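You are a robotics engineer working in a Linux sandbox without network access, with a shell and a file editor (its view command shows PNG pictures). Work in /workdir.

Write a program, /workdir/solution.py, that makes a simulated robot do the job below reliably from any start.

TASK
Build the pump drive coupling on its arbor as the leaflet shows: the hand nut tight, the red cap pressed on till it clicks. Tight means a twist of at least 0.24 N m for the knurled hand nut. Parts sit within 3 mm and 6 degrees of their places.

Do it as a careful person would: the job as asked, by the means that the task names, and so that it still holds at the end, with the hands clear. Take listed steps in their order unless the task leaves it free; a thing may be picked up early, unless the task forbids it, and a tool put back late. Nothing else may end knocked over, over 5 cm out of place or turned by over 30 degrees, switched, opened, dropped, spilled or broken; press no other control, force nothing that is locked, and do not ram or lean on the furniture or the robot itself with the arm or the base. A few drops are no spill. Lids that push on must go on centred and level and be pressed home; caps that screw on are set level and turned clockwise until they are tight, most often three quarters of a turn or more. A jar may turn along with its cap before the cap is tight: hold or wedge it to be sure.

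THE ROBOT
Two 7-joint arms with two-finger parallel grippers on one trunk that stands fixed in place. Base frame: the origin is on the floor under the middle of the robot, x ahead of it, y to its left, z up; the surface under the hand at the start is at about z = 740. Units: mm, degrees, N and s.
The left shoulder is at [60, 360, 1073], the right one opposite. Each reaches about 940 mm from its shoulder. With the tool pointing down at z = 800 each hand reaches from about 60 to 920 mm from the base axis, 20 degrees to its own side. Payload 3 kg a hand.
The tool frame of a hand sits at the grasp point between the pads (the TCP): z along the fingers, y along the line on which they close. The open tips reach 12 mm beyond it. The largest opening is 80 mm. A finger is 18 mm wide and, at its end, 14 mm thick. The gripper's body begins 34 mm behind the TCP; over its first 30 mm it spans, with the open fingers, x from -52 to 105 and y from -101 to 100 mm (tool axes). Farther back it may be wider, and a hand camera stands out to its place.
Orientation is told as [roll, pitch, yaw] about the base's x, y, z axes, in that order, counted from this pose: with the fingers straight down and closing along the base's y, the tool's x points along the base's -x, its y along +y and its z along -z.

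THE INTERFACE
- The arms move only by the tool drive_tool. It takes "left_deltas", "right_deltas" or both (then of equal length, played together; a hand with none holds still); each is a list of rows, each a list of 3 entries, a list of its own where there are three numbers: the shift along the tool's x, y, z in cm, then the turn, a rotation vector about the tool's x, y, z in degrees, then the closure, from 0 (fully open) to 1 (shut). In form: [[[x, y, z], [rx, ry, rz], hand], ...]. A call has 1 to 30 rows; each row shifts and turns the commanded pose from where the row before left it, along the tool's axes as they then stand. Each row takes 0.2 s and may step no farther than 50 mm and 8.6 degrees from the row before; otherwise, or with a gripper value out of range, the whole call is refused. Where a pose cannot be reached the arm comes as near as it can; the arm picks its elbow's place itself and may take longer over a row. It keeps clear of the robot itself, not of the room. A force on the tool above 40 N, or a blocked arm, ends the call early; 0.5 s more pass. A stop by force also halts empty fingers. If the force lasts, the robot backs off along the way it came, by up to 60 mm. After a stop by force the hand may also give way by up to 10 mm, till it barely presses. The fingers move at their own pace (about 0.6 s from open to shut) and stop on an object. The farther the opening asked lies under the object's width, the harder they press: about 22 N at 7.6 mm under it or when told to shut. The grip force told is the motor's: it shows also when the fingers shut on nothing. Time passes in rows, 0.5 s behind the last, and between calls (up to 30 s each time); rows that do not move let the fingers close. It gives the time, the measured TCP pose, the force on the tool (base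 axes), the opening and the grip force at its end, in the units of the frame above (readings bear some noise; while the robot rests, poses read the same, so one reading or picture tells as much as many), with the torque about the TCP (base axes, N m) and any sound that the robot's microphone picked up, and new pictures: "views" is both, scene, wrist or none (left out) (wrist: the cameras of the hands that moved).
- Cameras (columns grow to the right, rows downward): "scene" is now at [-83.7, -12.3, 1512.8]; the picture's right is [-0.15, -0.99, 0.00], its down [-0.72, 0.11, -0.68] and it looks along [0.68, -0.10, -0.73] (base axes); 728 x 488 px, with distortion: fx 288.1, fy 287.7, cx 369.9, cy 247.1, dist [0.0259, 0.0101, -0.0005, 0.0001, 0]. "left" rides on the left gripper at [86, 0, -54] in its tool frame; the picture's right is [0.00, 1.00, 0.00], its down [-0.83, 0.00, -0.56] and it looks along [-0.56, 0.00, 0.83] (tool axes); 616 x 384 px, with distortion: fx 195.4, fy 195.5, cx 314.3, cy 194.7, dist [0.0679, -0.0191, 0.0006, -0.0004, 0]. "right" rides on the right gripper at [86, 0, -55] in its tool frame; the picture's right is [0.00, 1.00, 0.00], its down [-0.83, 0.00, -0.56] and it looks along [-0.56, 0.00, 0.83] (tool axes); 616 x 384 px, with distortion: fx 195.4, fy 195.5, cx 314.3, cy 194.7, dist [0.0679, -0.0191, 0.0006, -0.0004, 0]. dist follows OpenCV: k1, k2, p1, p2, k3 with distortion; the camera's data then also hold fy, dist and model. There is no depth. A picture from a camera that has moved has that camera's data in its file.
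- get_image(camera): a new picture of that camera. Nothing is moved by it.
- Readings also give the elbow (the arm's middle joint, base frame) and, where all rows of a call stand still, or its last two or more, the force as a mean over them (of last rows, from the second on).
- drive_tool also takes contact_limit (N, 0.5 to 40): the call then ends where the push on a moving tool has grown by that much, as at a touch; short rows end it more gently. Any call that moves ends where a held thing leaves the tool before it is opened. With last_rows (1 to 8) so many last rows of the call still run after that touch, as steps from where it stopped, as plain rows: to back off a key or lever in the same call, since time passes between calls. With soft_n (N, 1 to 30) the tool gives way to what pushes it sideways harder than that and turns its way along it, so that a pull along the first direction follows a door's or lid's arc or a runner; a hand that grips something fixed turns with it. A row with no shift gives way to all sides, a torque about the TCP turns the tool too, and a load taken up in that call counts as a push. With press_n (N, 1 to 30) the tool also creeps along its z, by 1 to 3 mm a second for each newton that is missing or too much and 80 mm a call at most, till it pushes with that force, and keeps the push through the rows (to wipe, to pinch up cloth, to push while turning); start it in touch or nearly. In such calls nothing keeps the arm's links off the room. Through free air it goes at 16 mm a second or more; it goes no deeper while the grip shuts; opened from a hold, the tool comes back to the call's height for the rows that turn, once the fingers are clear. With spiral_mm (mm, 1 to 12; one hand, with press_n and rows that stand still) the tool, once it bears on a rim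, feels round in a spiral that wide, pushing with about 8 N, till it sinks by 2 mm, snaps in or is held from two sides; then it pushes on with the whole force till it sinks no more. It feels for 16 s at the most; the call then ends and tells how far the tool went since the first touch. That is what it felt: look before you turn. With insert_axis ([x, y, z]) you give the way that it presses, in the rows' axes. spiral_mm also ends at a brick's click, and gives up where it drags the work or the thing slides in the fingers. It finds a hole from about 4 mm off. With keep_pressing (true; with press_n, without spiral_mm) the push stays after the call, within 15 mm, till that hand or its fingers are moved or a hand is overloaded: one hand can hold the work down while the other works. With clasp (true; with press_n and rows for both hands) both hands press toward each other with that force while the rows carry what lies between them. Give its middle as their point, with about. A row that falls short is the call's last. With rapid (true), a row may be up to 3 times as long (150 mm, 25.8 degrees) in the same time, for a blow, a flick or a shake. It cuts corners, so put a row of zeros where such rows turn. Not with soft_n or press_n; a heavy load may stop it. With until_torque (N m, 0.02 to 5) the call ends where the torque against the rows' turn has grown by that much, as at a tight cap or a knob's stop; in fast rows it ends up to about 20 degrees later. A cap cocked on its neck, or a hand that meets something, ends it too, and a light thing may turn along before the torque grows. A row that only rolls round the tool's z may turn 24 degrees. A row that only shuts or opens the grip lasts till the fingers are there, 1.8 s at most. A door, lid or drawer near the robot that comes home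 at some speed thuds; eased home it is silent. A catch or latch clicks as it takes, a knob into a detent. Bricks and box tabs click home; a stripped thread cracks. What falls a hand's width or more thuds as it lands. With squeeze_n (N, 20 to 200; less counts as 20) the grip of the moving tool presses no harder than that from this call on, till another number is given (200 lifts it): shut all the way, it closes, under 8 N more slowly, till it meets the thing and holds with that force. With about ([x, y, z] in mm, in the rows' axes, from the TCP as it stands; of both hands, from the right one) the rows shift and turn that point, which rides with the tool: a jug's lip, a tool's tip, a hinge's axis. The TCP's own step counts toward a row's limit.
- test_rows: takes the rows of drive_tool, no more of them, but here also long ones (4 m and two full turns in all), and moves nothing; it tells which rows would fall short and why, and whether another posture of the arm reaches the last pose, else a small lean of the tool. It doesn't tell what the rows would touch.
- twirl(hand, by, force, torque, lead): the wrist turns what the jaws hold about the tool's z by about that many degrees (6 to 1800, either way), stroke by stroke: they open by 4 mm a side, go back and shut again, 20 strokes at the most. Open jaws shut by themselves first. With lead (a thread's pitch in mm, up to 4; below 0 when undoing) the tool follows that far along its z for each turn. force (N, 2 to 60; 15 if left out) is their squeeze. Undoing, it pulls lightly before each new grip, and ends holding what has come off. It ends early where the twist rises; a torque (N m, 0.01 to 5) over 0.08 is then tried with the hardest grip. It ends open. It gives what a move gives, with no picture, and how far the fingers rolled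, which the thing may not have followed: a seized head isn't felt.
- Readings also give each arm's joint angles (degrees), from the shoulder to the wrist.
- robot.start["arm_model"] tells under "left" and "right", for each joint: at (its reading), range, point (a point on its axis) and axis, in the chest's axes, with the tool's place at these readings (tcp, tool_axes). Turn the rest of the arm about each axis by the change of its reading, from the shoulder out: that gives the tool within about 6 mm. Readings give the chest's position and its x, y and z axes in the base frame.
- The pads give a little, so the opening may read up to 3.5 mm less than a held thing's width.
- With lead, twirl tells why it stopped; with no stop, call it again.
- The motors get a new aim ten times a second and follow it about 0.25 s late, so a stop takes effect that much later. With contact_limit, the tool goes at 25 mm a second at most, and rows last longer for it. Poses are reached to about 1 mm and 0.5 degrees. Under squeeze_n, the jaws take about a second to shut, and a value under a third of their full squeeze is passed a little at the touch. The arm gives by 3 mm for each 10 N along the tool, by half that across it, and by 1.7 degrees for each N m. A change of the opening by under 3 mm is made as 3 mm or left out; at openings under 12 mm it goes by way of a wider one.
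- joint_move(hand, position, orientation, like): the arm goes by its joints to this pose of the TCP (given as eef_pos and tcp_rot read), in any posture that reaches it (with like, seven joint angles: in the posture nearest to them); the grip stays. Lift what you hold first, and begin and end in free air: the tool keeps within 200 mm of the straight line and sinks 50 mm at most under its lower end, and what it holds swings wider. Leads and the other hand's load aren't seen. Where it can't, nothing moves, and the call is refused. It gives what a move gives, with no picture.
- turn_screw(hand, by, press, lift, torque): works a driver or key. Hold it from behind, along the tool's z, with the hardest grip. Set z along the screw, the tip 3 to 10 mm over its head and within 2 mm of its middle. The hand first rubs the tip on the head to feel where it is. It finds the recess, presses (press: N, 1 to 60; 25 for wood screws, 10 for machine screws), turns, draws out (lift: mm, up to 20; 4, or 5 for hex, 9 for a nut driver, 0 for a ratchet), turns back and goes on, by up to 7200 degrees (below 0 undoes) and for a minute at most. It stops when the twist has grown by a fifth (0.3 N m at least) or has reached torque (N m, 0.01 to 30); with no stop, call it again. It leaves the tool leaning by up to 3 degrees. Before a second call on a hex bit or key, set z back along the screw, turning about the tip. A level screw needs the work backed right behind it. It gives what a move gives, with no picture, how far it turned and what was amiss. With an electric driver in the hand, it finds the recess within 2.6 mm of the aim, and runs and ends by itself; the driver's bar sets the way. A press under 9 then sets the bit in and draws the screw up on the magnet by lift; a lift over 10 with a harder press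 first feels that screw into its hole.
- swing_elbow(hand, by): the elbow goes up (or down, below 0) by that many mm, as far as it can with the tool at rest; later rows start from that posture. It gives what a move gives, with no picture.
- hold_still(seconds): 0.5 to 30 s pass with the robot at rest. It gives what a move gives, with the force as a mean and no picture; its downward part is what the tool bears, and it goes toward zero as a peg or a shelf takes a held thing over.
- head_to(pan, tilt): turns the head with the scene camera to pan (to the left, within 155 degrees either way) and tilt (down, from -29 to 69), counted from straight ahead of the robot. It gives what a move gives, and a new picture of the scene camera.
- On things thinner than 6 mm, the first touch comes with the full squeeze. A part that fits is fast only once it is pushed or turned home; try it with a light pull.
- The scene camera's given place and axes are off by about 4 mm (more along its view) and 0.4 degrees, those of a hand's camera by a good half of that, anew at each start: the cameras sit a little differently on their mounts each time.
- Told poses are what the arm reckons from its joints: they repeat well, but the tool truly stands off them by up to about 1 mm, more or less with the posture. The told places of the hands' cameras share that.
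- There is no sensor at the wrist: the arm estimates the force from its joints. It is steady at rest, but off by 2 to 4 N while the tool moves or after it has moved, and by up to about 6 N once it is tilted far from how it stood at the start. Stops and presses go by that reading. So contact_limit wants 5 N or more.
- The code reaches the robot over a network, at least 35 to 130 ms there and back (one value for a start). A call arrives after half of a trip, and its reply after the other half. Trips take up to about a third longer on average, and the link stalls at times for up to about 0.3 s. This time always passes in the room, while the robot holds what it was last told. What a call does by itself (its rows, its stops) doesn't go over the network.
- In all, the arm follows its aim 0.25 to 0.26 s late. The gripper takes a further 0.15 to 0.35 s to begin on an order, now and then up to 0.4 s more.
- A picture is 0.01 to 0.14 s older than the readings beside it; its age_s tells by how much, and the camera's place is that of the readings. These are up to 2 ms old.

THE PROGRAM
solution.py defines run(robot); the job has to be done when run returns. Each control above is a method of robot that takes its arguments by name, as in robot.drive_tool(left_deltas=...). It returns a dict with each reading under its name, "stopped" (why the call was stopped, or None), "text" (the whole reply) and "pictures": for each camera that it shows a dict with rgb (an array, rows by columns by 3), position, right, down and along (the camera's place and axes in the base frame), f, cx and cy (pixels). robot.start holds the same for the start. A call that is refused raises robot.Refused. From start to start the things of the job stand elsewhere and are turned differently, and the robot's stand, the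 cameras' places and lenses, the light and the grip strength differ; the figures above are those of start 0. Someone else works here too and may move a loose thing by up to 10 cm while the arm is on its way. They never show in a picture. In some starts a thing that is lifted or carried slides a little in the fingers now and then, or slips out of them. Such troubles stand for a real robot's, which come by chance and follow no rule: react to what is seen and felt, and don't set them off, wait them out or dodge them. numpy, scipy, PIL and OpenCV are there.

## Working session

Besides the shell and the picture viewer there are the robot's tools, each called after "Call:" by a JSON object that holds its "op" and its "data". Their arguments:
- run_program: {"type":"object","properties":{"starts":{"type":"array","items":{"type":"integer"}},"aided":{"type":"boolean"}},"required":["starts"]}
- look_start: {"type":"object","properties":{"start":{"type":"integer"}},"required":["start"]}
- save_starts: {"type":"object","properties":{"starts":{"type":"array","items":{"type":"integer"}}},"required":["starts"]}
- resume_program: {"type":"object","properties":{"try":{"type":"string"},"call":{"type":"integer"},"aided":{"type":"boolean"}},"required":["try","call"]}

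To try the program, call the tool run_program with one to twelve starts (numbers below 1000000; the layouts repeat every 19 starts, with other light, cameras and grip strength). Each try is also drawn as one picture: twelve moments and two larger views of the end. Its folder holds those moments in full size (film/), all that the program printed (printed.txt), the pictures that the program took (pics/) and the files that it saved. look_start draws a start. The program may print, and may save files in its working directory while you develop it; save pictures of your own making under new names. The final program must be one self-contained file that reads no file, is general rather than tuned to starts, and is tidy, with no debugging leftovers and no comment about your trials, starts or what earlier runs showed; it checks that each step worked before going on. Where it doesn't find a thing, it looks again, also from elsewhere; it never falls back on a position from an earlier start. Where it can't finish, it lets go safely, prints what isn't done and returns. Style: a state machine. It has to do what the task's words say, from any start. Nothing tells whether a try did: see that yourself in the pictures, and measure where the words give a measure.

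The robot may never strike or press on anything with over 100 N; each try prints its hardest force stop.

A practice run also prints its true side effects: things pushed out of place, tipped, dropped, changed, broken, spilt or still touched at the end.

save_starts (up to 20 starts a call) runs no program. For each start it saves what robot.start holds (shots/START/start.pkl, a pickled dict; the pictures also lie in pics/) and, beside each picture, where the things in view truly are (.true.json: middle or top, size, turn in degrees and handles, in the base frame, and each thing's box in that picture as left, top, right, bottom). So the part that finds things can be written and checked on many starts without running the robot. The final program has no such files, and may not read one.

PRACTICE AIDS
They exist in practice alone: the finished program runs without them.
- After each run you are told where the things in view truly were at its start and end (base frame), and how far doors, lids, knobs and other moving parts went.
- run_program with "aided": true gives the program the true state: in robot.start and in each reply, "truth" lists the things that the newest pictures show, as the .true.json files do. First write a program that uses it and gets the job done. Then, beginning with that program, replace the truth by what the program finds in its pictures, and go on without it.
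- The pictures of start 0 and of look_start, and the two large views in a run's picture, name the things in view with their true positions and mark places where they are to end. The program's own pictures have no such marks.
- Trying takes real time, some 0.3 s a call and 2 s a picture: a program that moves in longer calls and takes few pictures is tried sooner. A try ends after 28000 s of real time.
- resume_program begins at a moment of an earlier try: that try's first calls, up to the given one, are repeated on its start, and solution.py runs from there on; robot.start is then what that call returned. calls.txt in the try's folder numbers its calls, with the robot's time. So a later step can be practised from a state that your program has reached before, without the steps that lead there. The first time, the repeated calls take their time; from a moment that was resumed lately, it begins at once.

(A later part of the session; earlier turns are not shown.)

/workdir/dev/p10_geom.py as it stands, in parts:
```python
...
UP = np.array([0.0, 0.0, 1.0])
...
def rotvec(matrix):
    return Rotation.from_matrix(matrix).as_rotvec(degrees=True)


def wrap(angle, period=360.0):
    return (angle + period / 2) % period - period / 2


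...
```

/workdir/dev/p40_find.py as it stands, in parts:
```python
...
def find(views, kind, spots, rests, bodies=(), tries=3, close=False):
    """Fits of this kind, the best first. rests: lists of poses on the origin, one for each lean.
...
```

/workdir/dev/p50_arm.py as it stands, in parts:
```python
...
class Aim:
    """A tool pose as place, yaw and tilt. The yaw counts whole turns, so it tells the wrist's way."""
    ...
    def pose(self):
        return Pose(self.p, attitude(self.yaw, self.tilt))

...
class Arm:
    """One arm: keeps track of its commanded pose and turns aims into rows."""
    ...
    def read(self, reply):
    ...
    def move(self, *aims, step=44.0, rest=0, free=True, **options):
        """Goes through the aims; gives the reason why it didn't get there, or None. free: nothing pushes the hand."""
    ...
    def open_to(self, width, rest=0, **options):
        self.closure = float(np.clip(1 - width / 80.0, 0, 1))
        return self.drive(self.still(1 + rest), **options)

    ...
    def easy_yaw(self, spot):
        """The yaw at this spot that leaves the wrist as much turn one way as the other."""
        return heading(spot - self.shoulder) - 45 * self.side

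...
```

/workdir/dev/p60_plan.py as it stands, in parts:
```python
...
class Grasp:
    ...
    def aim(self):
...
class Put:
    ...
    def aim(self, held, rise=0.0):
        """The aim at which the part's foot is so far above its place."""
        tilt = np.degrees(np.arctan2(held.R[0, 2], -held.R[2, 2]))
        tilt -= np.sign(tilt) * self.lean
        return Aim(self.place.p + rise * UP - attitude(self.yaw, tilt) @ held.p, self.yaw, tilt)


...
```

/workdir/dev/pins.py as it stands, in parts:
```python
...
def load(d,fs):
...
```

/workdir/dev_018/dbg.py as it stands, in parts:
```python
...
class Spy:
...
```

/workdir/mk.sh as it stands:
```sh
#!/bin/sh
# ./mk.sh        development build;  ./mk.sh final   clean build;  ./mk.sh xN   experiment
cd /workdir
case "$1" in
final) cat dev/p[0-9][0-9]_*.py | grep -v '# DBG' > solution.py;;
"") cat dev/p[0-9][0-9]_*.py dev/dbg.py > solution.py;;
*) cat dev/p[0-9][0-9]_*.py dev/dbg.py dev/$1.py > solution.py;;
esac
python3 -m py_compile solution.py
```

```bash
cd /workdir; cat > /tmp/ny2.py <<'E'
import pickle,glob,sys,os
import numpy as np
from multiprocessing import Pool
def one(d):
    out=[];ff=[]
    fs=sorted(glob.glob(d+'/v*.pkl'))
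    for f in fs:
        if 'align' in f:
            p=pickle.load(open(f,'rb')); ff.append(p['last'][p['h']+'_finger_force'])
            if len(ff)>2: break
    for f in fs[-32:]:
        p=pickle.load(open(f,'rb'))
        t={x['name']:x for x in p['truth'] or []}
        n=t.get('knurled hand nut')
        if n and 830<n['centre'][2]<860 and n['tilt']<5: out.append((n['centre'][2],n['yaw'],t.get('thrust washer',{}).get('yaw')))
    top=[o for o in out if o[0]>850]; low=[o for o in out if o[0]<846]
    if top and low: return (round(float(np.median(ff)),1),os.path.basename(d),top[-1],low[0],low[-1],(low[-1][1]-top[-1][1]+180)%360-180)
ds=[d for d in sorted(glob.glob('runs/0[345]*')) if glob.glob(d+'/v*.pkl')]
with Pool(4) as P: R=[r for r in P.map(one,ds) if r]
for r in sorted(R): print(*r)
E
python3 /tmp/ny2.py
```

```text
20.8 042_start91 (854.0, -79.0, -11.0) (844.0, -101.0, -12.0) (844.0, -103.0, -13.0) -24.0
20.9 052_start175 (854.0, 121.0, 13.0) (844.0, 99.0, 11.0) (844.0, 94.0, 9.0) -27.0
20.9 052_start181 (854.0, 21.0, 15.0) (844.0, -2.0, 13.0) (844.0, -2.0, 13.0) -23.0
21.0 031_start43 (854.0, 101.0, -16.0) (844.0, 77.0, -18.0) (844.0, 77.0, -18.0) -24.0
21.0 041_start102 (854.0, -71.0, 45.0) (844.0, -94.0, 43.0) (844.0, -96.0, 42.0) -25.0
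21.0 044_start116 (854.0, 151.0, 15.0) (844.0, 127.0, 14.0) (844.0, 127.0, 14.0) -24.0
21.0 047_start144 (854.0, 13.0, 16.0) (844.0, -12.0, 14.0) (844.0, -12.0, 14.0) -25.0
21.0 050_start155 (854.0, -166.0, 15.0) (844.0, 173.0, 14.0) (844.0, 173.0, 14.0) -21.0
21.2 041_start93 (854.0, -27.0, 171.0) (844.0, -65.0, 168.0) (844.0, -70.0, 166.0) -43.0
21.2 049_start155 (854.0, -81.0, 18.0) (844.0, -102.0, 16.0) (844.0, -102.0, 16.0) -21.0
21.4 044_start124 (854.0, 21.0, -15.0) (844.0, -2.0, -17.0) (844.0, -2.0, -17.0) -23.0
21.8 035_start54 (854.0, 144.0, -18.0) (844.0, 122.0, -19.0) (844.0, 118.0, -21.0) -26.0
21.9 031_start48 (854.0, 19.0, 15.0) (844.0, -3.0, 13.0) (844.0, -5.0, 12.0) -24.0
21.9 035_start52 (854.0, 170.0, 16.0) (844.0, 149.0, 15.0) (844.0, 149.0, 15.0) -21.0
22.0 035_start55 (854.0, -28.0, -168.0) (844.0, -64.0, -171.0) (844.0, -68.0, -172.0) -40.0
22.0 039_start55 (854.0, -40.0, -159.0) (844.0, -77.0, -162.0) (844.0, -77.0, -162.0) -37.0
22.7 034_start23 (854.0, 120.0, -17.0) (844.0, 76.0, -20.0) (844.0, 76.0, -20.0) -44.0
22.7 046_start136 (854.0, -163.0, 17.0) (844.0, 174.0, 15.0) (844.0, 174.0, 15.0) -23.0
22.8 043_start105 (854.0, 20.0, 15.0) (844.0, -2.0, 13.0) (844.0, -2.0, 13.0) -22.0
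22.8 047_start146 (854.0, -121.0, 13.0) (844.0, -155.0, 11.0) (844.0, -155.0, 11.0) -34.0
23.2 047_start139 (854.0, -66.0, -18.0) (844.0, -92.0, -20.0) (844.0, -92.0, -20.0) -26.0
23.3 035_start57 (854.0, 4.0, -15.0) (844.0, -33.0, -18.0) (844.0, -33.0, -18.0) -37.0
23.7 047_start147 (854.0, 167.0, 17.0) (844.0, 147.0, 15.0) (844.0, 147.0, 15.0) -20.0
23.7 047_start150 (854.0, -27.0, 163.0) (844.0, -65.0, 160.0) (844.0, -65.0, 160.0) -38.0
23.7 049_start147 (854.0, 157.0, 16.0) (844.0, 122.0, 14.0) (844.0, 122.0, 14.0) -35.0
23.9 031_start41 (854.0, 105.0, -12.0) (844.0, 64.0, -15.0) (844.0, 64.0, -15.0) -41.0
23.9 044_start120 (854.0, -67.0, 13.0) (844.0, -92.0, 11.0) (844.0, -92.0, 11.0) -25.0
24.2 032_start41 (854.0, 105.0, 11.0) (844.0, 81.0, 9.0) (844.0, 81.0, 9.0) -24.0
24.6 041_start97 (854.0, 151.0, 15.0) (844.0, 124.0, 13.0) (844.0, 124.0, 13.0) -27.0
24.7 038_start82 (854.0, -67.0, 13.0) (844.0, -89.0, 12.0) (844.0, -89.0, 12.0) -22.0
25.0 050_start161 (854.0, -87.0, 9.0) (844.0, -125.0, 6.0) (844.0, -125.0, 6.0) -38.0
25.1 052_start184 (854.0, -122.0, 12.0) (844.0, -163.0, 9.0) (844.0, -163.0, 9.0) -41.0
25.9 032_start47 (854.0, -46.0, 10.0) (844.0, -70.0, 8.0) (844.0, -70.0, 8.0) -24.0
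25.9 038_start81 (854.0, 87.0, 14.0) (844.0, 45.0, 11.0) (844.0, 45.0, 11.0) -42.0
25.9 043_start112 (854.0, -26.0, 163.0) (844.0, -64.0, 160.0) (844.0, -69.0, 158.0) -43.0
26.0 052_start176 (854.0, 87.0, -16.0) (844.0, 45.0, -20.0) (844.0, 45.0, -20.0) -42.0
26.8 039_start78 (854.0, 151.0, 15.0) (844.0, 113.0, 13.0) (844.0, 113.0, 13.0) -38.0
27.0 035_start51 (854.0, -122.0, 13.0) (844.0, -147.0, 11.0) (844.0, -147.0, 11.0) -25.0
27.2 038_start78 (854.0, 151.0, 15.0) (844.0, 110.0, 13.0) (844.0, 104.0, 9.0) -47.0
27.9 035_start58 (854.0, -166.0, 20.0) (844.0, 167.0, 18.0) (844.0, 167.0, 18.0) -27.0
27.9 050_start162 (854.0, -105.0, 15.0) (844.0, -144.0, 11.0) (844.0, -144.0, 11.0) -39.0
28.0 037_start70 (854.0, -122.0, 12.0) (844.0, -161.0, 9.0) (844.0, -161.0, 9.0) -39.0
28.1 049_start157 (854.0, -90.0, 14.0) (844.0, -115.0, 12.0) (844.0, -115.0, 12.0) -25.0
28.9 043_start107 (854.0, -76.0, 17.0) (844.0, -104.0, 15.0) (844.0, -104.0, 15.0) -28.0
29.1 037_start66 (854.0, -48.0, 17.0) (844.0, -75.0, 15.0) (844.0, -75.0, 15.0) -27.0
29.2 044_start125 (854.0, 15.0, -14.0) (844.0, -12.0, -16.0) (844.0, -12.0, -16.0) -27.0
29.3 037_start65 (854.0, -171.0, 15.0) (844.0, 162.0, 13.0) (844.0, 162.0, 13.0) -27.0
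29.5 043_start111 (854.0, 144.0, 13.0) (844.0, 119.0, 11.0) (844.0, 119.0, 11.0) -25.0
29.9 031_start45 (854.0, -79.0, -168.0) (844.0, -107.0, -170.0) (844.0, -107.0, -170.0) -28.0
30.1 044_start118 (854.0, 120.0, 13.0) (844.0, 78.0, 10.0) (844.0, 78.0, 10.0) -42.0
30.5 052_start177 (854.0, -67.0, -9.0) (844.0, -93.0, -11.0) (844.0, -93.0, -11.0) -26.0
30.6 047_start145 (854.0, -75.0, 17.0) (844.0, -99.0, 16.0) (844.0, -99.0, 16.0) -24.0
30.7 047_start143 (854.0, 20.0, -15.0) (844.0, -4.0, -16.0) (844.0, -4.0, -16.0) -24.0
30.9 038_start77 (854.0, -165.0, 20.0) (844.0, 169.0, 19.0) (844.0, 169.0, 19.0) -26.0
30.9 043_start103 (854.0, -172.0, 12.0) (844.0, 140.0, 11.0) (844.0, 140.0, 11.0) -48.0
31.0 035_start56 (854.0, -110.0, 14.0) (844.0, -151.0, 13.0) (844.0, -151.0, 13.0) -41.0
31.8 044_start121 (854.0, -72.0, 55.0) (844.0, -93.0, 54.0) (844.0, -93.0, 54.0) -21.0
32.0 038_start74 (854.0, -26.0, -168.0) (844.0, -65.0, -169.0) (844.0, -65.0, -169.0) -39.0
32.0 041_start96 (854.0, -166.0, 12.0) (844.0, 170.0, 11.0) (844.0, 170.0, 11.0) -24.0
32.2 043_start114 (854.0, 3.0, -11.0) (844.0, -41.0, -12.0) (844.0, -41.0, -12.0) -44.0
33.0 043_start110 (854.0, -78.0, 12.0) (844.0, -104.0, 11.0) (844.0, -104.0, 11.0) -26.0
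33.1 033_start38 (854.0, 3.0, -19.0) (844.0, -48.0, -21.0) (844.0, -48.0, -21.0) -51.0
33.1 041_start101 (854.0, -66.0, 12.0) (844.0, -90.0, 11.0) (844.0, -90.0, 11.0) -24.0
33.2 031_start38 (854.0, 3.0, -20.0) (844.0, -48.0, -21.0) (844.0, -48.0, -21.0) -51.0
33.2 038_start80 (854.0, 121.0, 14.0) (844.0, 76.0, 12.0) (844.0, 76.0, 12.0) -45.0
34.0 041_start100 (854.0, 87.0, 14.0) (844.0, 41.0, 12.0) (844.0, 41.0, 12.0) -46.0
34.0 052_start182 (854.0, 13.0, 16.0) (844.0, -14.0, 15.0) (844.0, -14.0, 15.0) -27.0
34.5 039_start87 (854.0, 14.0, 16.0) (844.0, -36.0, 15.0) (844.0, -36.0, 15.0) -50.0
34.5 041_start92 (854.0, 143.0, 14.0) (844.0, 121.0, 13.0) (844.0, 121.0, 13.0) -22.0
34.7 044_start126 (854.0, -75.0, 16.0) (844.0, -128.0, 14.0) (844.0, -128.0, 14.0) -53.0
34.9 052_start183 (854.0, -76.0, 17.0) (844.0, -101.0, 16.0) (844.0, -101.0, 16.0) -25.0
35.6 040_start88 (854.0, -75.0, -26.0) (844.0, -102.0, -28.0) (844.0, -102.0, -28.0) -27.0
35.7 034_start28 (854.0, -46.0, 10.0) (844.0, -72.0, 9.0) (844.0, -72.0, 9.0) -26.0
35.7 037_start63 (854.0, -55.0, -17.0) (844.0, -108.0, -19.0) (844.0, -108.0, -19.0) -53.0
35.7 040_start85 (854.0, -120.0, 10.0) (844.0, -148.0, 9.0) (844.0, -148.0, 9.0) -28.0
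35.8 038_start73 (854.0, 144.0, 13.0) (844.0, 117.0, 12.0) (844.0, 117.0, 12.0) -27.0
35.9 035_start60 (854.0, 105.0, -12.0) (844.0, 79.0, -13.0) (844.0, 79.0, -13.0) -26.0
35.9 044_start115 (854.0, -166.0, 20.0) (844.0, 168.0, 19.0) (844.0, 168.0, 19.0) -26.0
36.0 039_start85 (854.0, -76.0, 18.0) (844.0, -104.0, 17.0) (844.0, -104.0, 17.0) -28.0
36.1 040_start89 (854.0, -107.0, -22.0) (844.0, -157.0, -24.0) (844.0, -157.0, -24.0) -50.0
36.7 052_start179 (854.0, -172.0, 13.0) (844.0, 137.0, 11.0) (844.0, 137.0, 11.0) -51.0
36.8 035_start61 (854.0, 121.0, 14.0) (844.0, 68.0, 12.0) (844.0, 68.0, 12.0) -53.0
36.8 049_start153 (854.0, 44.0, 12.0) (844.0, -1.0, 10.0) (844.0, -1.0, 10.0) -45.0
36.9 043_start104 (854.0, -47.0, -20.0) (844.0, -102.0, -22.0) (844.0, -102.0, -22.0) -55.0
37.1 052_start180 (854.0, -107.0, -11.0) (844.0, -131.0, -12.0) (844.0, -131.0, -12.0) -24.0
37.2 039_start61 (854.0, 120.0, -17.0) (844.0, 70.0, -18.0) (844.0, 70.0, -18.0) -50.0
37.2 043_start113 (854.0, -109.0, 14.0) (844.0, -137.0, 13.0) (844.0, -137.0, 13.0) -28.0
37.4 038_start76 (854.0, 3.0, -17.0) (844.0, -42.0, -18.0) (844.0, -42.0, -18.0) -45.0
37.5 047_start140 (854.0, -71.0, 45.0) (844.0, -117.0, 44.0) (844.0, -117.0, 44.0) -46.0
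37.8 031_start44 (854.0, -66.0, 13.0) (844.0, -91.0, 12.0) (844.0, -91.0, 12.0) -25.0
37.8 031_start49 (854.0, 14.0, -15.0) (844.0, -12.0, -16.0) (844.0, -12.0, -16.0) -26.0
37.9 038_start83 (854.0, -72.0, 35.0) (844.0, -98.0, 34.0) (844.0, -98.0, 34.0) -26.0
37.9 044_start119 (854.0, 87.0, 15.0) (844.0, 40.0, 13.0) (844.0, 40.0, 13.0) -47.0
37.9 050_start149 (854.0, 15.0, -16.0) (844.0, -13.0, -17.0) (844.0, -13.0, -17.0) -28.0
38.0 031_start39 (854.0, -166.0, -18.0) (844.0, 169.0, -19.0) (844.0, 169.0, -19.0) -25.0
38.0 040_start90 (854.0, 165.0, -27.0) (844.0, 138.0, -28.0) (844.0, 138.0, -28.0) -27.0
38.0 043_start106 (854.0, 14.0, -14.0) (844.0, -12.0, -15.0) (844.0, -12.0, -15.0) -26.0
38.0 047_start149 (854.0, 144.0, -17.0) (844.0, 94.0, -18.0) (844.0, 94.0, -18.0) -50.0
38.7 052_start186 (854.0, -77.0, -11.0) (844.0, -127.0, -12.0) (844.0, -127.0, -12.0) -50.0
38.9 052_start185 (854.0, 150.0, -14.0) (844.0, 101.0, -15.0) (844.0, 101.0, -15.0) -49.0
39.0 035_start53 (854.0, -80.0, 141.0) (844.0, -108.0, 140.0) (844.0, -108.0, 140.0) -28.0
39.0 038_start79 (854.0, 105.0, 13.0) (844.0, 58.0, 11.0) (844.0, 58.0, 11.0) -47.0
39.1 038_start72 (854.0, -78.0, 12.0) (844.0, -106.0, 10.0) (844.0, -106.0, 10.0) -28.0
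39.1 046_start134 (854.0, 145.0, 19.0) (844.0, 119.0, 18.0) (844.0, 119.0, 18.0) -26.0
39.3 032_start34 (854.0, -78.0, -12.0) (844.0, -128.0, -13.0) (844.0, -128.0, -13.0) -50.0
39.6 038_start75 (854.0, -110.0, 11.0) (844.0, -165.0, 9.0) (844.0, -165.0, 9.0) -55.0
40.1 047_start141 (854.0, -171.0, 13.0) (844.0, 162.0, 12.0) (844.0, 162.0, 12.0) -27.0
40.1 049_start141 (854.0, 13.0, 12.0) (844.0, -30.0, 11.0) (844.0, -30.0, 11.0) -43.0
40.4 047_start148 (854.0, -77.0, 19.0) (844.0, -104.0, 18.0) (844.0, -104.0, 18.0) -27.0
40.7 050_start154 (854.0, -16.0, 15.0) (844.0, -41.0, 15.0) (844.0, -41.0, 15.0) -25.0
40.8 041_start98 (854.0, 105.0, 18.0) (844.0, 78.0, 17.0) (844.0, 78.0, 17.0) -27.0
41.0 035_start59 (854.0, 150.0, 15.0) (844.0, 93.0, 13.0) (844.0, 93.0, 13.0) -57.0
41.0 044_start123 (854.0, -47.0, 11.0) (844.0, -74.0, 10.0) (844.0, -74.0, 10.0) -27.0
41.1 044_start122 (854.0, -172.0, 13.0) (844.0, 161.0, 12.0) (844.0, 161.0, 12.0) -27.0
41.2 032_start40 (854.0, 151.0, 15.0) (844.0, 101.0, 13.0) (844.0, 101.0, 13.0) -50.0
41.2 043_start108 (854.0, -122.0, 13.0) (844.0, -149.0, 11.0) (844.0, -149.0, 11.0) -27.0
41.4 031_start40 (854.0, 150.0, 15.0) (844.0, 100.0, 13.0) (844.0, 100.0, 13.0) -50.0
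41.7 031_start42 (854.0, 121.0, 14.0) (844.0, 92.0, 13.0) (844.0, 92.0, 13.0) -29.0
42.1 044_start117 (854.0, 105.0, 18.0) (844.0, 76.0, 17.0) (844.0, 76.0, 17.0) -29.0
42.8 041_start95 (854.0, 3.0, 11.0) (844.0, -53.0, 9.0) (844.0, -53.0, 9.0) -56.0
42.9 039_start50 (854.0, -76.0, 17.0) (844.0, -103.0, 16.0) (844.0, -103.0, 16.0) -27.0
43.0 039_start86 (854.0, 20.0, -15.0) (844.0, -33.0, -17.0) (844.0, -33.0, -17.0) -53.0
43.1 035_start50 (854.0, -75.0, 17.0) (844.0, -126.0, 15.0) (844.0, -126.0, 15.0) -51.0
43.4 041_start99 (854.0, 121.0, 13.0) (844.0, 68.0, 12.0) (844.0, 68.0, 12.0) -53.0
43.4 042_start94 (854.0, -110.0, 15.0) (844.0, -137.0, 14.0) (844.0, -137.0, 14.0) -27.0
43.7 032_start46 (854.0, -172.0, 14.0) (844.0, 134.0, 11.0) (844.0, 134.0, 11.0) -54.0
44.2 031_start46 (854.0, -170.0, 13.0) (844.0, 161.0, 12.0) (844.0, 161.0, 12.0) -29.0
44.2 039_start84 (854.0, 155.0, 14.0) (844.0, 100.0, 12.0) (844.0, 100.0, 12.0) -55.0
44.3 034_start33 (854.0, 169.0, 17.0) (844.0, 143.0, 16.0) (844.0, 143.0, 16.0) -26.0
44.7 047_start142 (854.0, -107.0, 10.0) (844.0, -134.0, 9.0) (844.0, -134.0, 9.0) -27.0
44.8 043_start109 (854.0, 169.0, -13.0) (844.0, 142.0, -14.0) (844.0, 142.0, -14.0) -27.0
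```

```bash
cd /workdir; cat > /tmp/ny3.py <<'E'
import pickle,glob,sys,os,re
import numpy as np
from multiprocessing import Pool
def one(d):
    out=[];ff=[];last={};arm=None
    fs=sorted(glob.glob(d+'/v*.pkl'))
    for f in fs:
        p=pickle.load(open(f,'rb'))
        if 'align' in f: ff.append(p['last'][p['h']+'_finger_force'])
        t={x['name']:x for x in p['truth'] or []}
        last.update(t)
        n=t.get('knurled hand nut')
        if n and 830<n['centre'][2]<860 and n['tilt']<5:
            out.append((n['centre'][2],n['yaw'],p['h'],dict(last),p['last']['time_s']))
    top=[o for o in out if o[0]>850]; low=[o for o in out if o[0]<846]
    if not(top and low): return
    F=float(np.median(ff)); dl=(low[0][1]-top[-1][1]+180)%360-180
    L=low[0][3]; T=top[-1][3]
    log=open(d+'/log.txt').read()
    seg=log[log.rfind('STATE align nut'):]
    downs=re.findall(r'(down|spiral) ([-\d.]+)',seg[:seg.find('STATE release')])
    first=re.findall(r'stroke ([-\d.]+) ([\d.]+)',seg)
    return dict(d=os.path.basename(d),F=round(F,1),dl=dl,pop='B' if dl<-19-0.45*F else 'A',arm=low[0][2],nut0=top[-1][1],nutc=top[-1][3]['knurled hand nut']['centre'],
        **{k[:6]:(T[k]['yaw'],L[k]['yaw']) for k in ('square-bore drive hub','spacer collar','pump-side hub','thrust washer')},downs=downs,n=len(first))
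ds=[d for d in sorted(glob.glob('runs/0[45]*')) if glob.glob(d+'/v*.pkl')]
with Pool(4) as P: R=[r for r in P.map(one,ds) if r]
pickle.dump(R,open('/tmp/R.pkl','wb'))
for r in sorted(R,key=lambda r:(r['pop'],r['arm'],r['d'])): print(*r.values())
E
python3 /tmp/ny3.py | sed "s/\.0//g; s/'//g" | cut -c1-190
```

```text
040_start85 35.9 -28 A left -120 [635, 85, 854] (0, 0) (-133, -133) (-89, -89) (10, 9) [(down, 0.8)] 13
040_start90 38 -27 A left 165 [635, 35, 854] (179, 179) (-102, -103) (1, 1) (-27, -28) [(down, -0.2)] 13
043_start109 45.3 -27 A left 169 [635, 35, 854] (-180, 180) (-146, -146) (2, 1) (-13, -14) [(down, -0)] 13
047_start147 24.1 -20 A left 167 [635, 35, 854] (-179, -180) (-148, -148) (2, 1) (17, 15) [(down, 20.4), (down, 20), (spiral, 0.2)] 16
049_start155 21 -21 A left -81 [685, -65, 854] (0, 0) (30, 30) (-88, -89) (18, 16) [(down, 0.4)] 16
049_start157 28 -25 A left -90 [635, -15, 854] (0, 0) (-94, -95) (-178, -179) (14, 12) [(down, 20.9), (down, 20.4), (spiral, 0.5)] 16
050_start149 38 -28 A left 15 [685, 85, 854] (0, 0) (79, 78) (-88, -89) (-16, -17) [(down, 0.4)] 13
050_start154 40.9 -25 A left -16 [635, -65, 854] (90, 90) (179, 179) (-88, -89) (15, 15) [(down, 20.2), (down, 20.2), (spiral, -1.3)] 13
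040_start88 35.8 -27 A right -75 [635, -15, 854] (0, 0) (29, 28) (-179, -179) (-26, -28) [(down, 0.2)] 13
041_start101 33 -24 A right -66 [635, -65, 854] (90, 90) (78, 78) (91, 91) (12, 11) [(down, 0.4)] 13
041_start102 20.9 -23 A right -71 [635, 85, 854] (-1, -2) (29, 28) (0, -1) (45, 43) [(down, -0.1)] 21
041_start92 34 -22 A right 143 [685, 85, 854] (90, 90) (79, 79) (-88, -89) (14, 13) [(down, 0.3)] 13
041_start96 32 -24 A right -166 [635, 35, 854] (180, 180) (113, 112) (-179, -180) (12, 11) [(down, 0.1)] 13
041_start97 24.9 -27 A right 151 [635, -65, 854] (90, 90) (115, 114) (-88, -90) (15, 13) [(down, 0.3)] 16
041_start98 41 -27 A right 105 [685, -65, 854] (0, 0) (30, 29) (-89, -89) (18, 17) [(down, 0.3)] 13
042_start91 20.9 -22 A right -79 [635, -115, 854] (-90, -90) (-131, -131) (-88, -89) (-11, -12) [(down, 0.2)] 21
042_start94 43.2 -27 A right -110 [685, -15, 854] (89, 89) (-2, -3) (-89, -90) (15, 14) [(down, 0.5)] 13
043_start105 22.9 -22 A right 20 [635, -115, 854] (-90, -90) (-67, -68) (-178, -179) (15, 13) [(down, 0.7)] 16
043_start106 37.9 -26 A right 14 [635, -15, 854] (-90, -90) (-91, -91) (92, 91) (-14, -15) [(down, -0.1)] 13
043_start107 29 -28 A right -76 [635, -15, 854] (91, 90) (-13, -14) (-178, -180) (17, 15) [(down, -0)] 16
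043_start108 41 -27 A right -122 [685, -65, 854] (-180, 180) (7, 7) (-89, -89) (13, 11) [(down, 0.3)] 13
043_start110 33 -26 A right -78 [635, -115, 854] (-90, -90) (-138, -138) (-89, -89) (12, 11) [(down, 0)] 13
043_start111 28.9 -25 A right 144 [685, 85, 854] (90, 90) (79, 78) (-88, -90) (13, 11) [(down, 0.4)] 16
043_start113 37 -28 A right -109 [685, -15, 854] (89, 89) (-1, -2) (-90, -90) (14, 13) [(down, 0.8)] 13
044_start115 36.1 -26 A right -166 [635, 35, 854] (-180, 180) (111, 111) (-179, -179) (20, 19) [(down, -0.2)] 13
044_start116 21.1 -24 A right 151 [635, -65, 854] (90, 90) (180, 179) (-89, -90) (15, 14) [(down, 0.1)] 16
044_start117 42.1 -29 A right 105 [685, -65, 854] (0, 0) (28, 28) (-89, -90) (18, 17) [(down, -0)] 13
044_start120 23.9 -25 A right -67 [635, -65, 854] (90, 90) (82, 82) (92, 91) (13, 11) [(down, 0.3)] 16
044_start121 31.9 -21 A right -72 [635, 85, 854] (-1, -1) (30, 30) (-90, -90) (55, 54) [(down, 0.4)] 13
044_start122 41 -27 A right -172 [635, -65, 854] (-1, -1) (120, 119) (91, 90) (13, 12) [(down, 0.3)] 13
044_start123 41 -27 A right -47 [635, 85, 854] (-1, -1) (178, 177) (-92, -93) (11, 10) [(down, 0.6)] 13
044_start124 21.2 -23 A right 21 [635, -115, 854] (-90, -90) (-78, -79) (-178, -180) (-15, -17) [(down, 0.5)] 16
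044_start125 29.1 -27 A right 15 [635, -15, 854] (-90, -90) (-88, -89) (94, 93) (-14, -16) [(down, 0.4)] 16
046_start134 39.1 -26 A right 145 [635, 35, 854] (180, 180) (111, 110) (91, 91) (19, 18) [(down, 0.1)] 13
046_start136 22.9 -23 A right -163 [685, -65, 854] (89, 89) (29, 28) (-180, 179) (17, 15) [(down, 0.5)] 16
047_start139 23.1 -26 A right -66 [635, -65, 854] (90, 90) (83, 83) (91, 90) (-18, -20) [(down, 0.1)] 16
047_start141 40 -27 A right -171 [635, -65, 854] (-1, -1) (119, 119) (91, 90) (13, 12) [(down, 0.2)] 13
047_start142 44.9 -27 A right -107 [635, 85, 854] (1, 1) (170, 170) (-88, -89) (10, 9) [(down, 0.7)] 13
047_start143 30.7 -24 A right 20 [635, -115, 854] (-92, -92) (-68, -69) (-180, 180) (-15, -16) [(down, 0.5)] 13
047_start144 20.9 -25 A right 13 [635, -15, 854] (-90, -90) (-86, -87) (92, 91) (16, 14) [(down, 0.4)] 16
047_start145 30.9 -24 A right -75 [635, -15, 854] (89, 89) (-10, -10) (-179, -180) (17, 16) [(down, 0.2)] 13
047_start148 40 -27 A right -77 [635, -115, 854] (-89, -90) (-140, -140) (-88, -89) (19, 18) [(down, -0.3)] 13
050_start155 20.9 -21 A right -166 [685, -65, 854] (1, 0) (31, 31) (-88, -89) (15, 14) [(down, 0.5)] 16
052_start175 20.9 -22 A right 121 [635, 85, 854] (0, 0) (72, 71) (-178, -180) (13, 11) [(down, -0.1)] 33
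052_start177 30.1 -26 A right -67 [635, -65, 854] (90, 89) (77, 76) (91, 89) (-9, -11) [(down, 0.4)] 16
052_start180 37.1 -24 A right -107 [635, 85, 854] (0, 0) (179, 179) (-89, -90) (-11, -12) [(down, -0.2)] 13
052_start181 21 -23 A right 21 [635, -115, 854] (-91, -91) (-69, -70) (-178, -179) (15, 13) [(down, 0.4)] 16
052_start182 33.9 -27 A right 13 [635, -15, 854] (-90, -90) (-89, -89) (91, 91) (16, 15) [(down, 0.7)] 13
052_start183 34.9 -25 A right -76 [635, -15, 854] (0, 0) (0, -1) (-179, -179) (17, 16) [(down, 0.6)] 13
041_start100 34 -46 B left 87 [635, -15, 854] (0, 0) (-93, -94) (-178, -180) (14, 12) [(down, 0.5)] 13
044_start119 37.9 -47 B left 87 [635, -15, 854] (-1, -2) (-108, -109) (-180, 179) (15, 13) [(down, 0.3)] 13
049_start141 40.1 -43 B left 13 [635, -65, 854] (90, 90) (120, 119) (91, 90) (12, 11) [(down, 1.5)] 13
049_start153 36.9 -45 B left 44 [635, 35, 854] (-179, -179) (112, 111) (-178, -179) (12, 10) [(down, 0.1)] 13
052_start176 25.9 -42 B left 87 [635, -15, 854] (1, 1) (-97, -99) (-178, 179) (-16, -20) [(down, 0.7)] 16
052_start185 39 -49 B left 150 [635, 35, 854] (180, 180) (-148, -149) (-1, -2) (-14, -15) [(down, 0.6)] 13
040_start89 36 -50 B right -107 [685, -65, 854] (-178, -178) (157, 156) (-88, -89) (-22, -24) [(down, -0)] 13
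041_start93 21.1 -38 B right -27 [635, 85, 854] (89, 89) (-6, -8) (90, 87) (171, 168) [(down, 0.4)] 21
041_start95 43 -56 B right 3 [635, -115, 854] (0, -1) (118, 116) (-178, -180) (11, 9) [(down, 0.6)] 13
041_start99 43 -53 B right 121 [635, 85, 854] (1, 1) (74, 73) (-178, -179) (13, 12) [(down, 0.4)] 13
043_start103 31.1 -48 B right -172 [635, -65, 854] (1, 1) (122, 121) (92, 91) (12, 11) [(down, 0.6)] 13
043_start104 36.9 -55 B right -47 [635, 85, 854] (0, 0) (169, 168) (-88, -90) (-20, -22) [(down, 0.2)] 13
043_start112 26 -38 B right -26 [635, 85, 854] (90, 90) (-173, -175) (91, 89) (163, 160) [(down, 0.6)] 22
043_start114 31.9 -44 B right 3 [635, -115, 854] (0, -1) (117, 117) (-179, -180) (-11, -12) [(down, 0.6)] 13
044_start118 30 -42 B right 120 [635, 85, 854] (-1, -2) (72, 70) (-179, 178) (13, 10) [(down, 0.5)] 16
044_start126 34.8 -53 B right -75 [635, -15, 854] (88, 88) (-13, -14) (178, 177) (16, 14) [(down, 0.8)] 13
047_start140 36.9 -46 B right -71 [635, 85, 854] (-2, -2) (32, 31) (0, -1) (45, 44) [(down, 0.6)] 13
047_start146 22.8 -34 B right -121 [685, -65, 854] (179, 178) (13, 12) (-92, -94) (13, 11) [(down, 0.6)] 16
047_start149 38 -50 B right 144 [685, 85, 854] (88, 88) (73, 72) (-89, -90) (-17, -18) [(down, 0.3)] 13
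047_start150 23.8 -38 B right -27 [635, 85, 854] (89, 89) (-167, -168) (89, 88) (163, 160) [(down, 0.3)] 16
049_start147 23.9 -35 B right 157 [635, 35, 854] (-179, -180) (-147, -148) (2, 0) (16, 14) [(down, 0.4)] 16
050_start161 25.1 -38 B right -87 [635, 85, 854] (0, -1) (157, 156) (-90, -92) (9, 6) [(down, 19.9), (down, 19.9), (spiral, -1.4)] 16
050_start162 28 -39 B right -105 [635, -115, 854] (-91, -91) (151, 149) (-178, 179) (15, 11) [(down, 20.9), (down, 20.8), (spiral, 0.4)] 16
052_start179 37 -51 B right -172 [635, -65, 854] (-1, -1) (118, 117) (91, 90) (13, 11) [(down, -0.1)] 13
052_start184 25.1 -41 B right -122 [685, -65, 854] (-180, 180) (8, 6) (-89, -91) (12, 9) [(down, 1.3)] 16
052_start186 39 -50 B right -77 [635, -115, 854] (-92, -92) (-141, -142) (-88, -89) (-11, -12) [(down, 0.2)] 13
```

```bash
cd /workdir; grep -l twirl runs/*/solution.py | head; for r in 041_start93 041_start95 047_start150 047_start146; do echo $r; awk '/STATE screw/{p=1} p' runs/$r/log.txt | cut -c1-120 | grep -v "register\|seat" | sed -n '1p;10,24p'; done; sed -n 78,84p dev/p20_models.py; grep -n "def finger_depth" -A6 dev/p*.py; grep -n "time_s\|tighten" runs/041_start93/log.txt | head -3
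```

```text
runs/008_start0/solution.py
runs/009_start0/solution.py
041_start93
STATE screw nut 761.2
  stroke 220.0 98.07 35.1 [ 1.1 -2.4  1.7] [ 0.14  0.06 -0.12]
  stroke 220.0 97.01 35.1 [3.6 3.9 1.8] [-0.11  0.18  0.23]
STATE tighten nut 931.9
  stroke 150.0 96.13 35.1 [-0.9 -1.7  0.6] [ 0.2  -0.29  0.05]
  stroke 150.0 96.13 35.1 [0.2 0.7 0.1] [-0.01 -0.2   0.18]
  stroke 150.0 96.13 35.1 [-2.7 -1.1  2.2] [ 0.13 -0.19  0.01]
  stroke 150.0 96.13 35.5 [-1.4 -3.8  1.7] [ 0.01 -0.13  0.03]
  stroke 60.0 96.13 34.3 [ 3.1 -1.2  2.2] [0.18 0.1  0.38]
   pic 422
  inspect [ 0.28 -0.82 -0.21] -0.06 0.55 76 err [-1.8 -0.1 -0.2] tilt 0
  nut False [-0.23 -0.51 96.  ] 0.55 err [-1.8 -0.1 -0.2] tilt 0
STATE tighten nut 997.5
  stroke 150.0 96.13 35.5 [-0.9 -0.5  2.1] [-0.04 -0.16  0.29]
  stroke 150.0 95.92 35.5 [-1.2 -1.4  1.1] [ 0.27 -0.08  0.2 ]
  stroke 150.0 95.92 35.1 [-0.2  0.2  0.7] [-0.05  0.04  0.27]
041_start95
STATE screw nut 746.6
  stroke 220.0 98.08 34.7 [-0.8 -0.2 -3.2] [ 0.09  0.04 -0.05]
  stroke 220.0 97.01 35.0 [-1.6 -5.3 -1.5] [ 0.42 -0.13  0.31]
STATE tighten nut 917.6
  stroke 150.0 96.13 35.0 [ 0.3 -0.4 -4.2] [0.3  0.12 0.39]
   [412] stopped in row 2 (right hand): the torque grew by the amount asked; the commanded pose is now the measured one
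  stroke 0.51 96.13 34.0 [ 0.9 -3.3 -5. ] [ 0.28 -0.2  -0.35]
   [416] stopped in row 2 (right hand): the torque grew by the amount asked; the commanded pose is now the measured one
  stroke 0.99 96.13 34.0 [ 2.1 -2.2 -4.4] [ 0.11  0.59 -0.2 ]
   pic 419
  inspect [ 0.03 -0.22  0.45] -0.04 0.66 76 err [-1.8 -0.5  0.5] tilt 0
  nut True [-0.11 -0.29 96.4 ] 0.66 err [-1.8 -0.5  0.5] tilt 0
STATE choose cap 945.6
  grasp left [788.02 230.24 755.91] -140.0 15 o 38.0 tip 2 0.0 0 0 sk 0.0 cost 7.6 q3 -8.1
STATE approach cap 617.2
   pic 423
047_start150
STATE screw nut 732.6
  stroke 220.0 97.92 34.2 [3.6 0.3 0.6] [-0.04  0.09 -0.01]
  stroke 220.0 96.86 34.9 [ 3.3  1.7 -0.8] [-0.17  0.    0.12]
STATE tighten nut 904.2
  stroke 150.0 95.98 35.3 [ 0.9  0.3 -1.1] [-0.16  0.03  0.06]
  stroke 150.0 95.98 35.3 [ 1.3  0.2 -1.2] [-0.45  0.27  0.16]
  stroke 150.0 95.98 35.3 [ 0.8  0.2 -0.4] [-0.31  0.19  0.01]
  stroke 150.0 95.98 35.3 [ 0.4 -1.4 -1.1] [-0.3   0.19  0.3 ]
   [411] stopped in row 2 (right hand): the torque grew by the amount asked; the commanded pose is now the measured one
  stroke 0.59 95.98 34.4 [ 2.5  1.1 -1.4] [-0.25  0.21  0.14]
   [415] stopped in row 2 (right hand): the torque grew by the amount asked; the commanded pose is now the measured one
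  stroke 1.38 95.98 34.6 [ 1.2 -0.2 -0.5] [ 0.07  0.16 -0.03]
   pic 418
  inspect [ 0.57 -0.56 -0.09] -0.04 0.84 76 err [-1.8 -0.6 -0.2] tilt 0
  nut True [ 0.07 -0.28 96.  ] 0.84 err [-1.8 -0.6 -0.2] tilt 0
STATE choose cap 972.5
047_start146
STATE screw nut 595.8
  stroke 220.0 98.21 35.3 [1.9 2.  1.5] [ 0.09 -0.3  -0.05]
  stroke 220.0 97.14 34.2 [-2.  -0.9  0.7] [ 0.08 -0.41  0.19]
STATE tighten nut 768.8
  stroke 150.0 96.27 34.4 [-0.1 -0.7 -0.1] [ 0.2  -0.12  0.15]
  stroke 150.0 96.27 34.2 [-0.5 -0.2 -0.9] [ 0.24 -0.14  0.27]
  stroke 150.0 96.27 34.2 [0.1 0.8 0.7] [0.35 0.   0.24]
  stroke 150.0 96.27 34.2 [-1.1  1.1  0.1] [-0.33 -0.09 -0.02]
   [352] stopped in row 3 (right hand): the torque grew by the amount asked; the commanded pose is now the measured one
  stroke 15.67 96.27 34.2 [-0.3  0.1  0.8] [-0.02 -0.32  0.13]
   [356] stopped in row 3 (right hand): the torque grew by the amount asked; the commanded pose is now the measured one
  stroke 15.68 96.27 34.2 [ 1.3 -1.5 -0.3] [ 0.24  0.2  -0.08]
   pic 359
  inspect [ 0.14 -0.18  0.29] 0.0 0.71 76 err [-0.9 -1.1  0.5] tilt 0
  nut True [ 0.31 -0.16 96.31] 0.71 err [-0.9 -1.1  0.5] tilt 0
STATE choose cap 835.8
WASHER = Kind("washer", "black", [Solid(15.8, 0, 3.6), Solid(6.4, 0, 3.6, hole=True)],
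              grip=31, tips=(-2, 1.2), seat=92, fall=8)
NUT = Kind("nut", "brass", [Solid(16.9, 4, 15.8), Solid(10.9, 0, 4), Solid(5.95, 0, 15.8, hole=True)],
           leans=(0, 90, 180), grip=35, tips=(4,), seat=106.5, fall=2)
CAP = Kind("cap", "red", [Solid(8.2, 0, 13.3), Solid(5.8, 0, 11, hole=True)],
           leans=(0, 90, 180), grip=16, tips=(2,), seat=116)

dev/p60_plan.py:38:def finger_depth(tilt):
dev/p60_plan.py-39-    """How far the fingers reach below the TCP."""
dev/p60_plan.py-40-    return 12 * np.cos(np.radians(tilt)) + 9 * abs(np.sin(np.radians(tilt)))
dev/p60_plan.py-41-
dev/p60_plan.py-42-
dev/p60_plan.py-43-@functools.lru_cache(maxsize=None)
dev/p60_plan.py-44-def finger_points(widths):
480:STATE tighten nut 931.9
491:STATE tighten nut 997.5
```

```bash
cd /workdir; cat runs/008_start0/printed.txt runs/009_start0/printed.txt | grep -i -B1 -A3 "twirl\|rolled\|twist" | cut -c1-300 | head -40; grep -n -E " (9[0-4][0-9]|89[0-9])\.[0-9] s" runs/041_start95/calls.txt | head -30;  grep -E " (9[0-9][0-9])\.[0-9] s" runs/041_start93/calls.txt | head -40 | tr '\n' ';'; grep "  calib" runs/041_start9[35]/log.txt; grep "register" runs/041_start95/log.txt | tail -3
```

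```text
[([635.0, -114.0, 874.0], 8.0, 0)]
   [36] fingers rolled: 200.0 | strokes: 2 | stopped: the grip shut on nothing
time_s: 428.1
left_eef_pos: [419.9, 400.0, 998.4]
left_tcp_rot: [-0.1, 0.0, 0.1]
--
stops so far: 1, the hardest at 40 N
fingers rolled: 200.0
strokes: 2
stopped: the grip shut on nothing
[36] tw [ 634.8 -116.   878.1] rot [  0.05  -0.31 -20.1 ] F [-1.3  2.1 -0.4] T [-0.3  -0.42 -0.29] w 11.4 22.1
[([635.0, -115.0, 854.0], 166.0, 0)]
   [38] fingers rolled: 205.0 | strokes: 4 | stopped: the grip shut on nothing
time_s: 463.9
left_eef_pos: [419.9, 400.0, 998.4]
left_tcp_rot: [-0.1, 0.0, 0.1]
--
stops so far: 1, the hardest at 40 N
fingers rolled: 205.0
strokes: 4
stopped: the grip shut on nothing
[38] tw [ 634.7 -116.5  879.9] rot [   0.72   -0.09 -149.8 ] F [ 0.9 -0.5  1. ] T [ 0.03 -0.02 -0.24] w 0.0 17.5
[([635.0, -115.0, 854.0], 166.0, 0)]
   [40] fingers rolled: 0.0 | strokes: 0 | stopped: the jaws are shut, and hold nothing
time_s: 466.1
left_eef_pos: [419.9, 400.0, 998.4]
left_tcp_rot: [-0.1, 0.0, 0.1]
--
stops so far: 1, the hardest at 40 N
fingers rolled: 0.0
strokes: 0
stopped: the jaws are shut, and hold nothing
[40] tw [ 634.7 -116.5  879.8] rot [   0.72   -0.09 -149.8 ] F [ 1.  -0.5  0.8] T [ 0.01 -0.01 -0.25] w 0.0 17.0
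--
[([635.0, -115.0, 854.0], 4.0, 0)]
   [4] fingers rolled: 360.0 | strokes: 3
[4] tw [ 635.  -115.7  861.1] rot [  0.46   0.48 179.9 ] F [ 0.1  1.  -0.4] T [-0.22 -0.17 -0.23] w 53.2 0.0
19.80000000000001
[([635.0, -115.0, 853.0], 2.0, 0)]
   [6] fingers rolled: 360.0 | strokes: 3
396:396 890.2 s drive_tool
397:397 891.2 s drive_tool
398:398 892.9 s drive_tool
399:399 899.4 s drive_tool
400:400 900.6 s drive_tool
401:401 907.2 s drive_tool
402:402 908.1 s drive_tool
403:403 909.8 s drive_tool
404:404 916.4 s drive_tool
405:405 917.6 s drive_tool
406:406 923.5 s drive_tool
407:407 925.2 s drive_tool
408:408 930.0 s drive_tool
409:409 931.2 s drive_tool
410:410 935.2 s drive_tool
411:411 936.8 s drive_tool
412:412 937.7 s drive_tool
413:413 938.9 s drive_tool
414:414 940.0 s drive_tool
415:415 941.7 s drive_tool
416:416 942.6 s drive_tool
417:417 943.8 s drive_tool
418:418 945.6 s drive_tool
419:419 945.6 s get_image
391 903.9 s drive_tool;392 905.0 s drive_tool;393 906.8 s drive_tool;394 913.4 s drive_tool;395 914.6 s drive_tool;396 921.2 s drive_tool;397 922.3 s drive_tool;398 924.0 s drive_tool;399 930.7 s drive_tool;400 931.9 s drive_tool;401 938.2 s drive_tool;402 939.4 s drive_tool;403 944.2 s drive_tool;404 945.4 s drive_tool;405 950.7 s drive_tool;406 952.4 s drive_tool;407 957.2 s drive_tool;408 958.4 s drive_tool;409 963.6 s drive_tool;410 965.4 s drive_tool;411 970.2 s drive_tool;412 971.2 s drive_tool;413 976.4 s drive_tool;414 978.9 s drive_tool;415 983.7 s drive_tool;416 984.7 s drive_tool;417 989.5 s drive_tool;418 991.2 s drive_tool;419 994.5 s drive_tool;420 995.7 s drive_tool;421 997.5 s drive_tool;422 997.6 s get_image;runs/041_start93/log.txt:  calib [636.4   84.28 740.19] 0.15 0.83 [-0.97 -0.53  2.5  -0.24 -0.08 -0.03]
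runs/041_start93/log.txt:  calib [633.51  85.51 740.23] -0.25 0.77 [-0.8   0.98  1.34 -0.07  0.11  0.09]
runs/041_start95/log.txt:  calib [ 636.65 -113.5   740.33] -0.13 0.81 [ 2.83 -0.55  1.81 -0.42  0.08 -0.01]
runs/041_start95/log.txt:  calib [ 633.3  -115.08  740.37] 0.01 0.85 [-0.93 -0.14  0.69 -0.06 -0.07 -0.02]
  register [0.14 0.06 0.06] 0.93 136
  register [ 0.32  0.48 -0.22] 0.97 157
  register [ 0.05 -0.03 -0.06] 1.0 140
```

```bash
cd /workdir; cat > dev/x12.py <<'E'

# experiment: the twist on the nut, step by step, against the same steps in free air
def bench(robot,name):
    robot=Spy(robot); r=robot.hold_still(seconds=0.5); r['arm_model']={'left':None,'right':None}; robot.start=r
    a=Arm(robot,name); a.closure=1-49/80
    easy=a.easy_yaw(a.pose.p); a.aim.yaw=easy+wrap(a.aim.yaw-easy)
    def ny():
        robot.get_image(camera=name); T={t['name']:t for t in robot.truth}
        return [T.get(k,{}).get('yaw') for k in ('knurled hand nut','thrust washer')]
    return robot,a,easy,ny
def steps(a,ny,n,per,look=True):
    for k in range(n):
        a.move(Aim(a.aim.p,a.aim.yaw-per),free=False)
        print(f"  {a.aim.yaw:7.1f} lag {rotvec(a.pose.R@a.command.R.T)[2]:5.2f} T {a.torque[2]:5.2f} w {a.width:4.1f} f {a.squeeze:4.1f} F {a.force}",ny() if look else '')
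def run(robot):
    robot,a,easy,ny=bench(robot,ARM)
    p=a.pose.p.copy(); print(p,a.aim.yaw,easy,ny())
    a.move(Aim(p,easy+110),rest=1); a.open_to(0); a.move(Aim(p-0.8*UP,easy-60),free=False); a.open_to(49); print(ny())
    p=p-0.8*UP
    a.move(Aim(p,easy+50),rest=1); print('air'); steps(a,ny,30,3,False)
    a.move(Aim(p,easy+50),rest=1); a.open_to(0); print('grip',a.torque[2]); steps(a,ny,50,2); a.open_to(49); print(ny())
E
(cat dev/x12.py; echo "ARM='right'") > dev/xcur.py; ./mk.sh xcur
```

```text
(no output)
```

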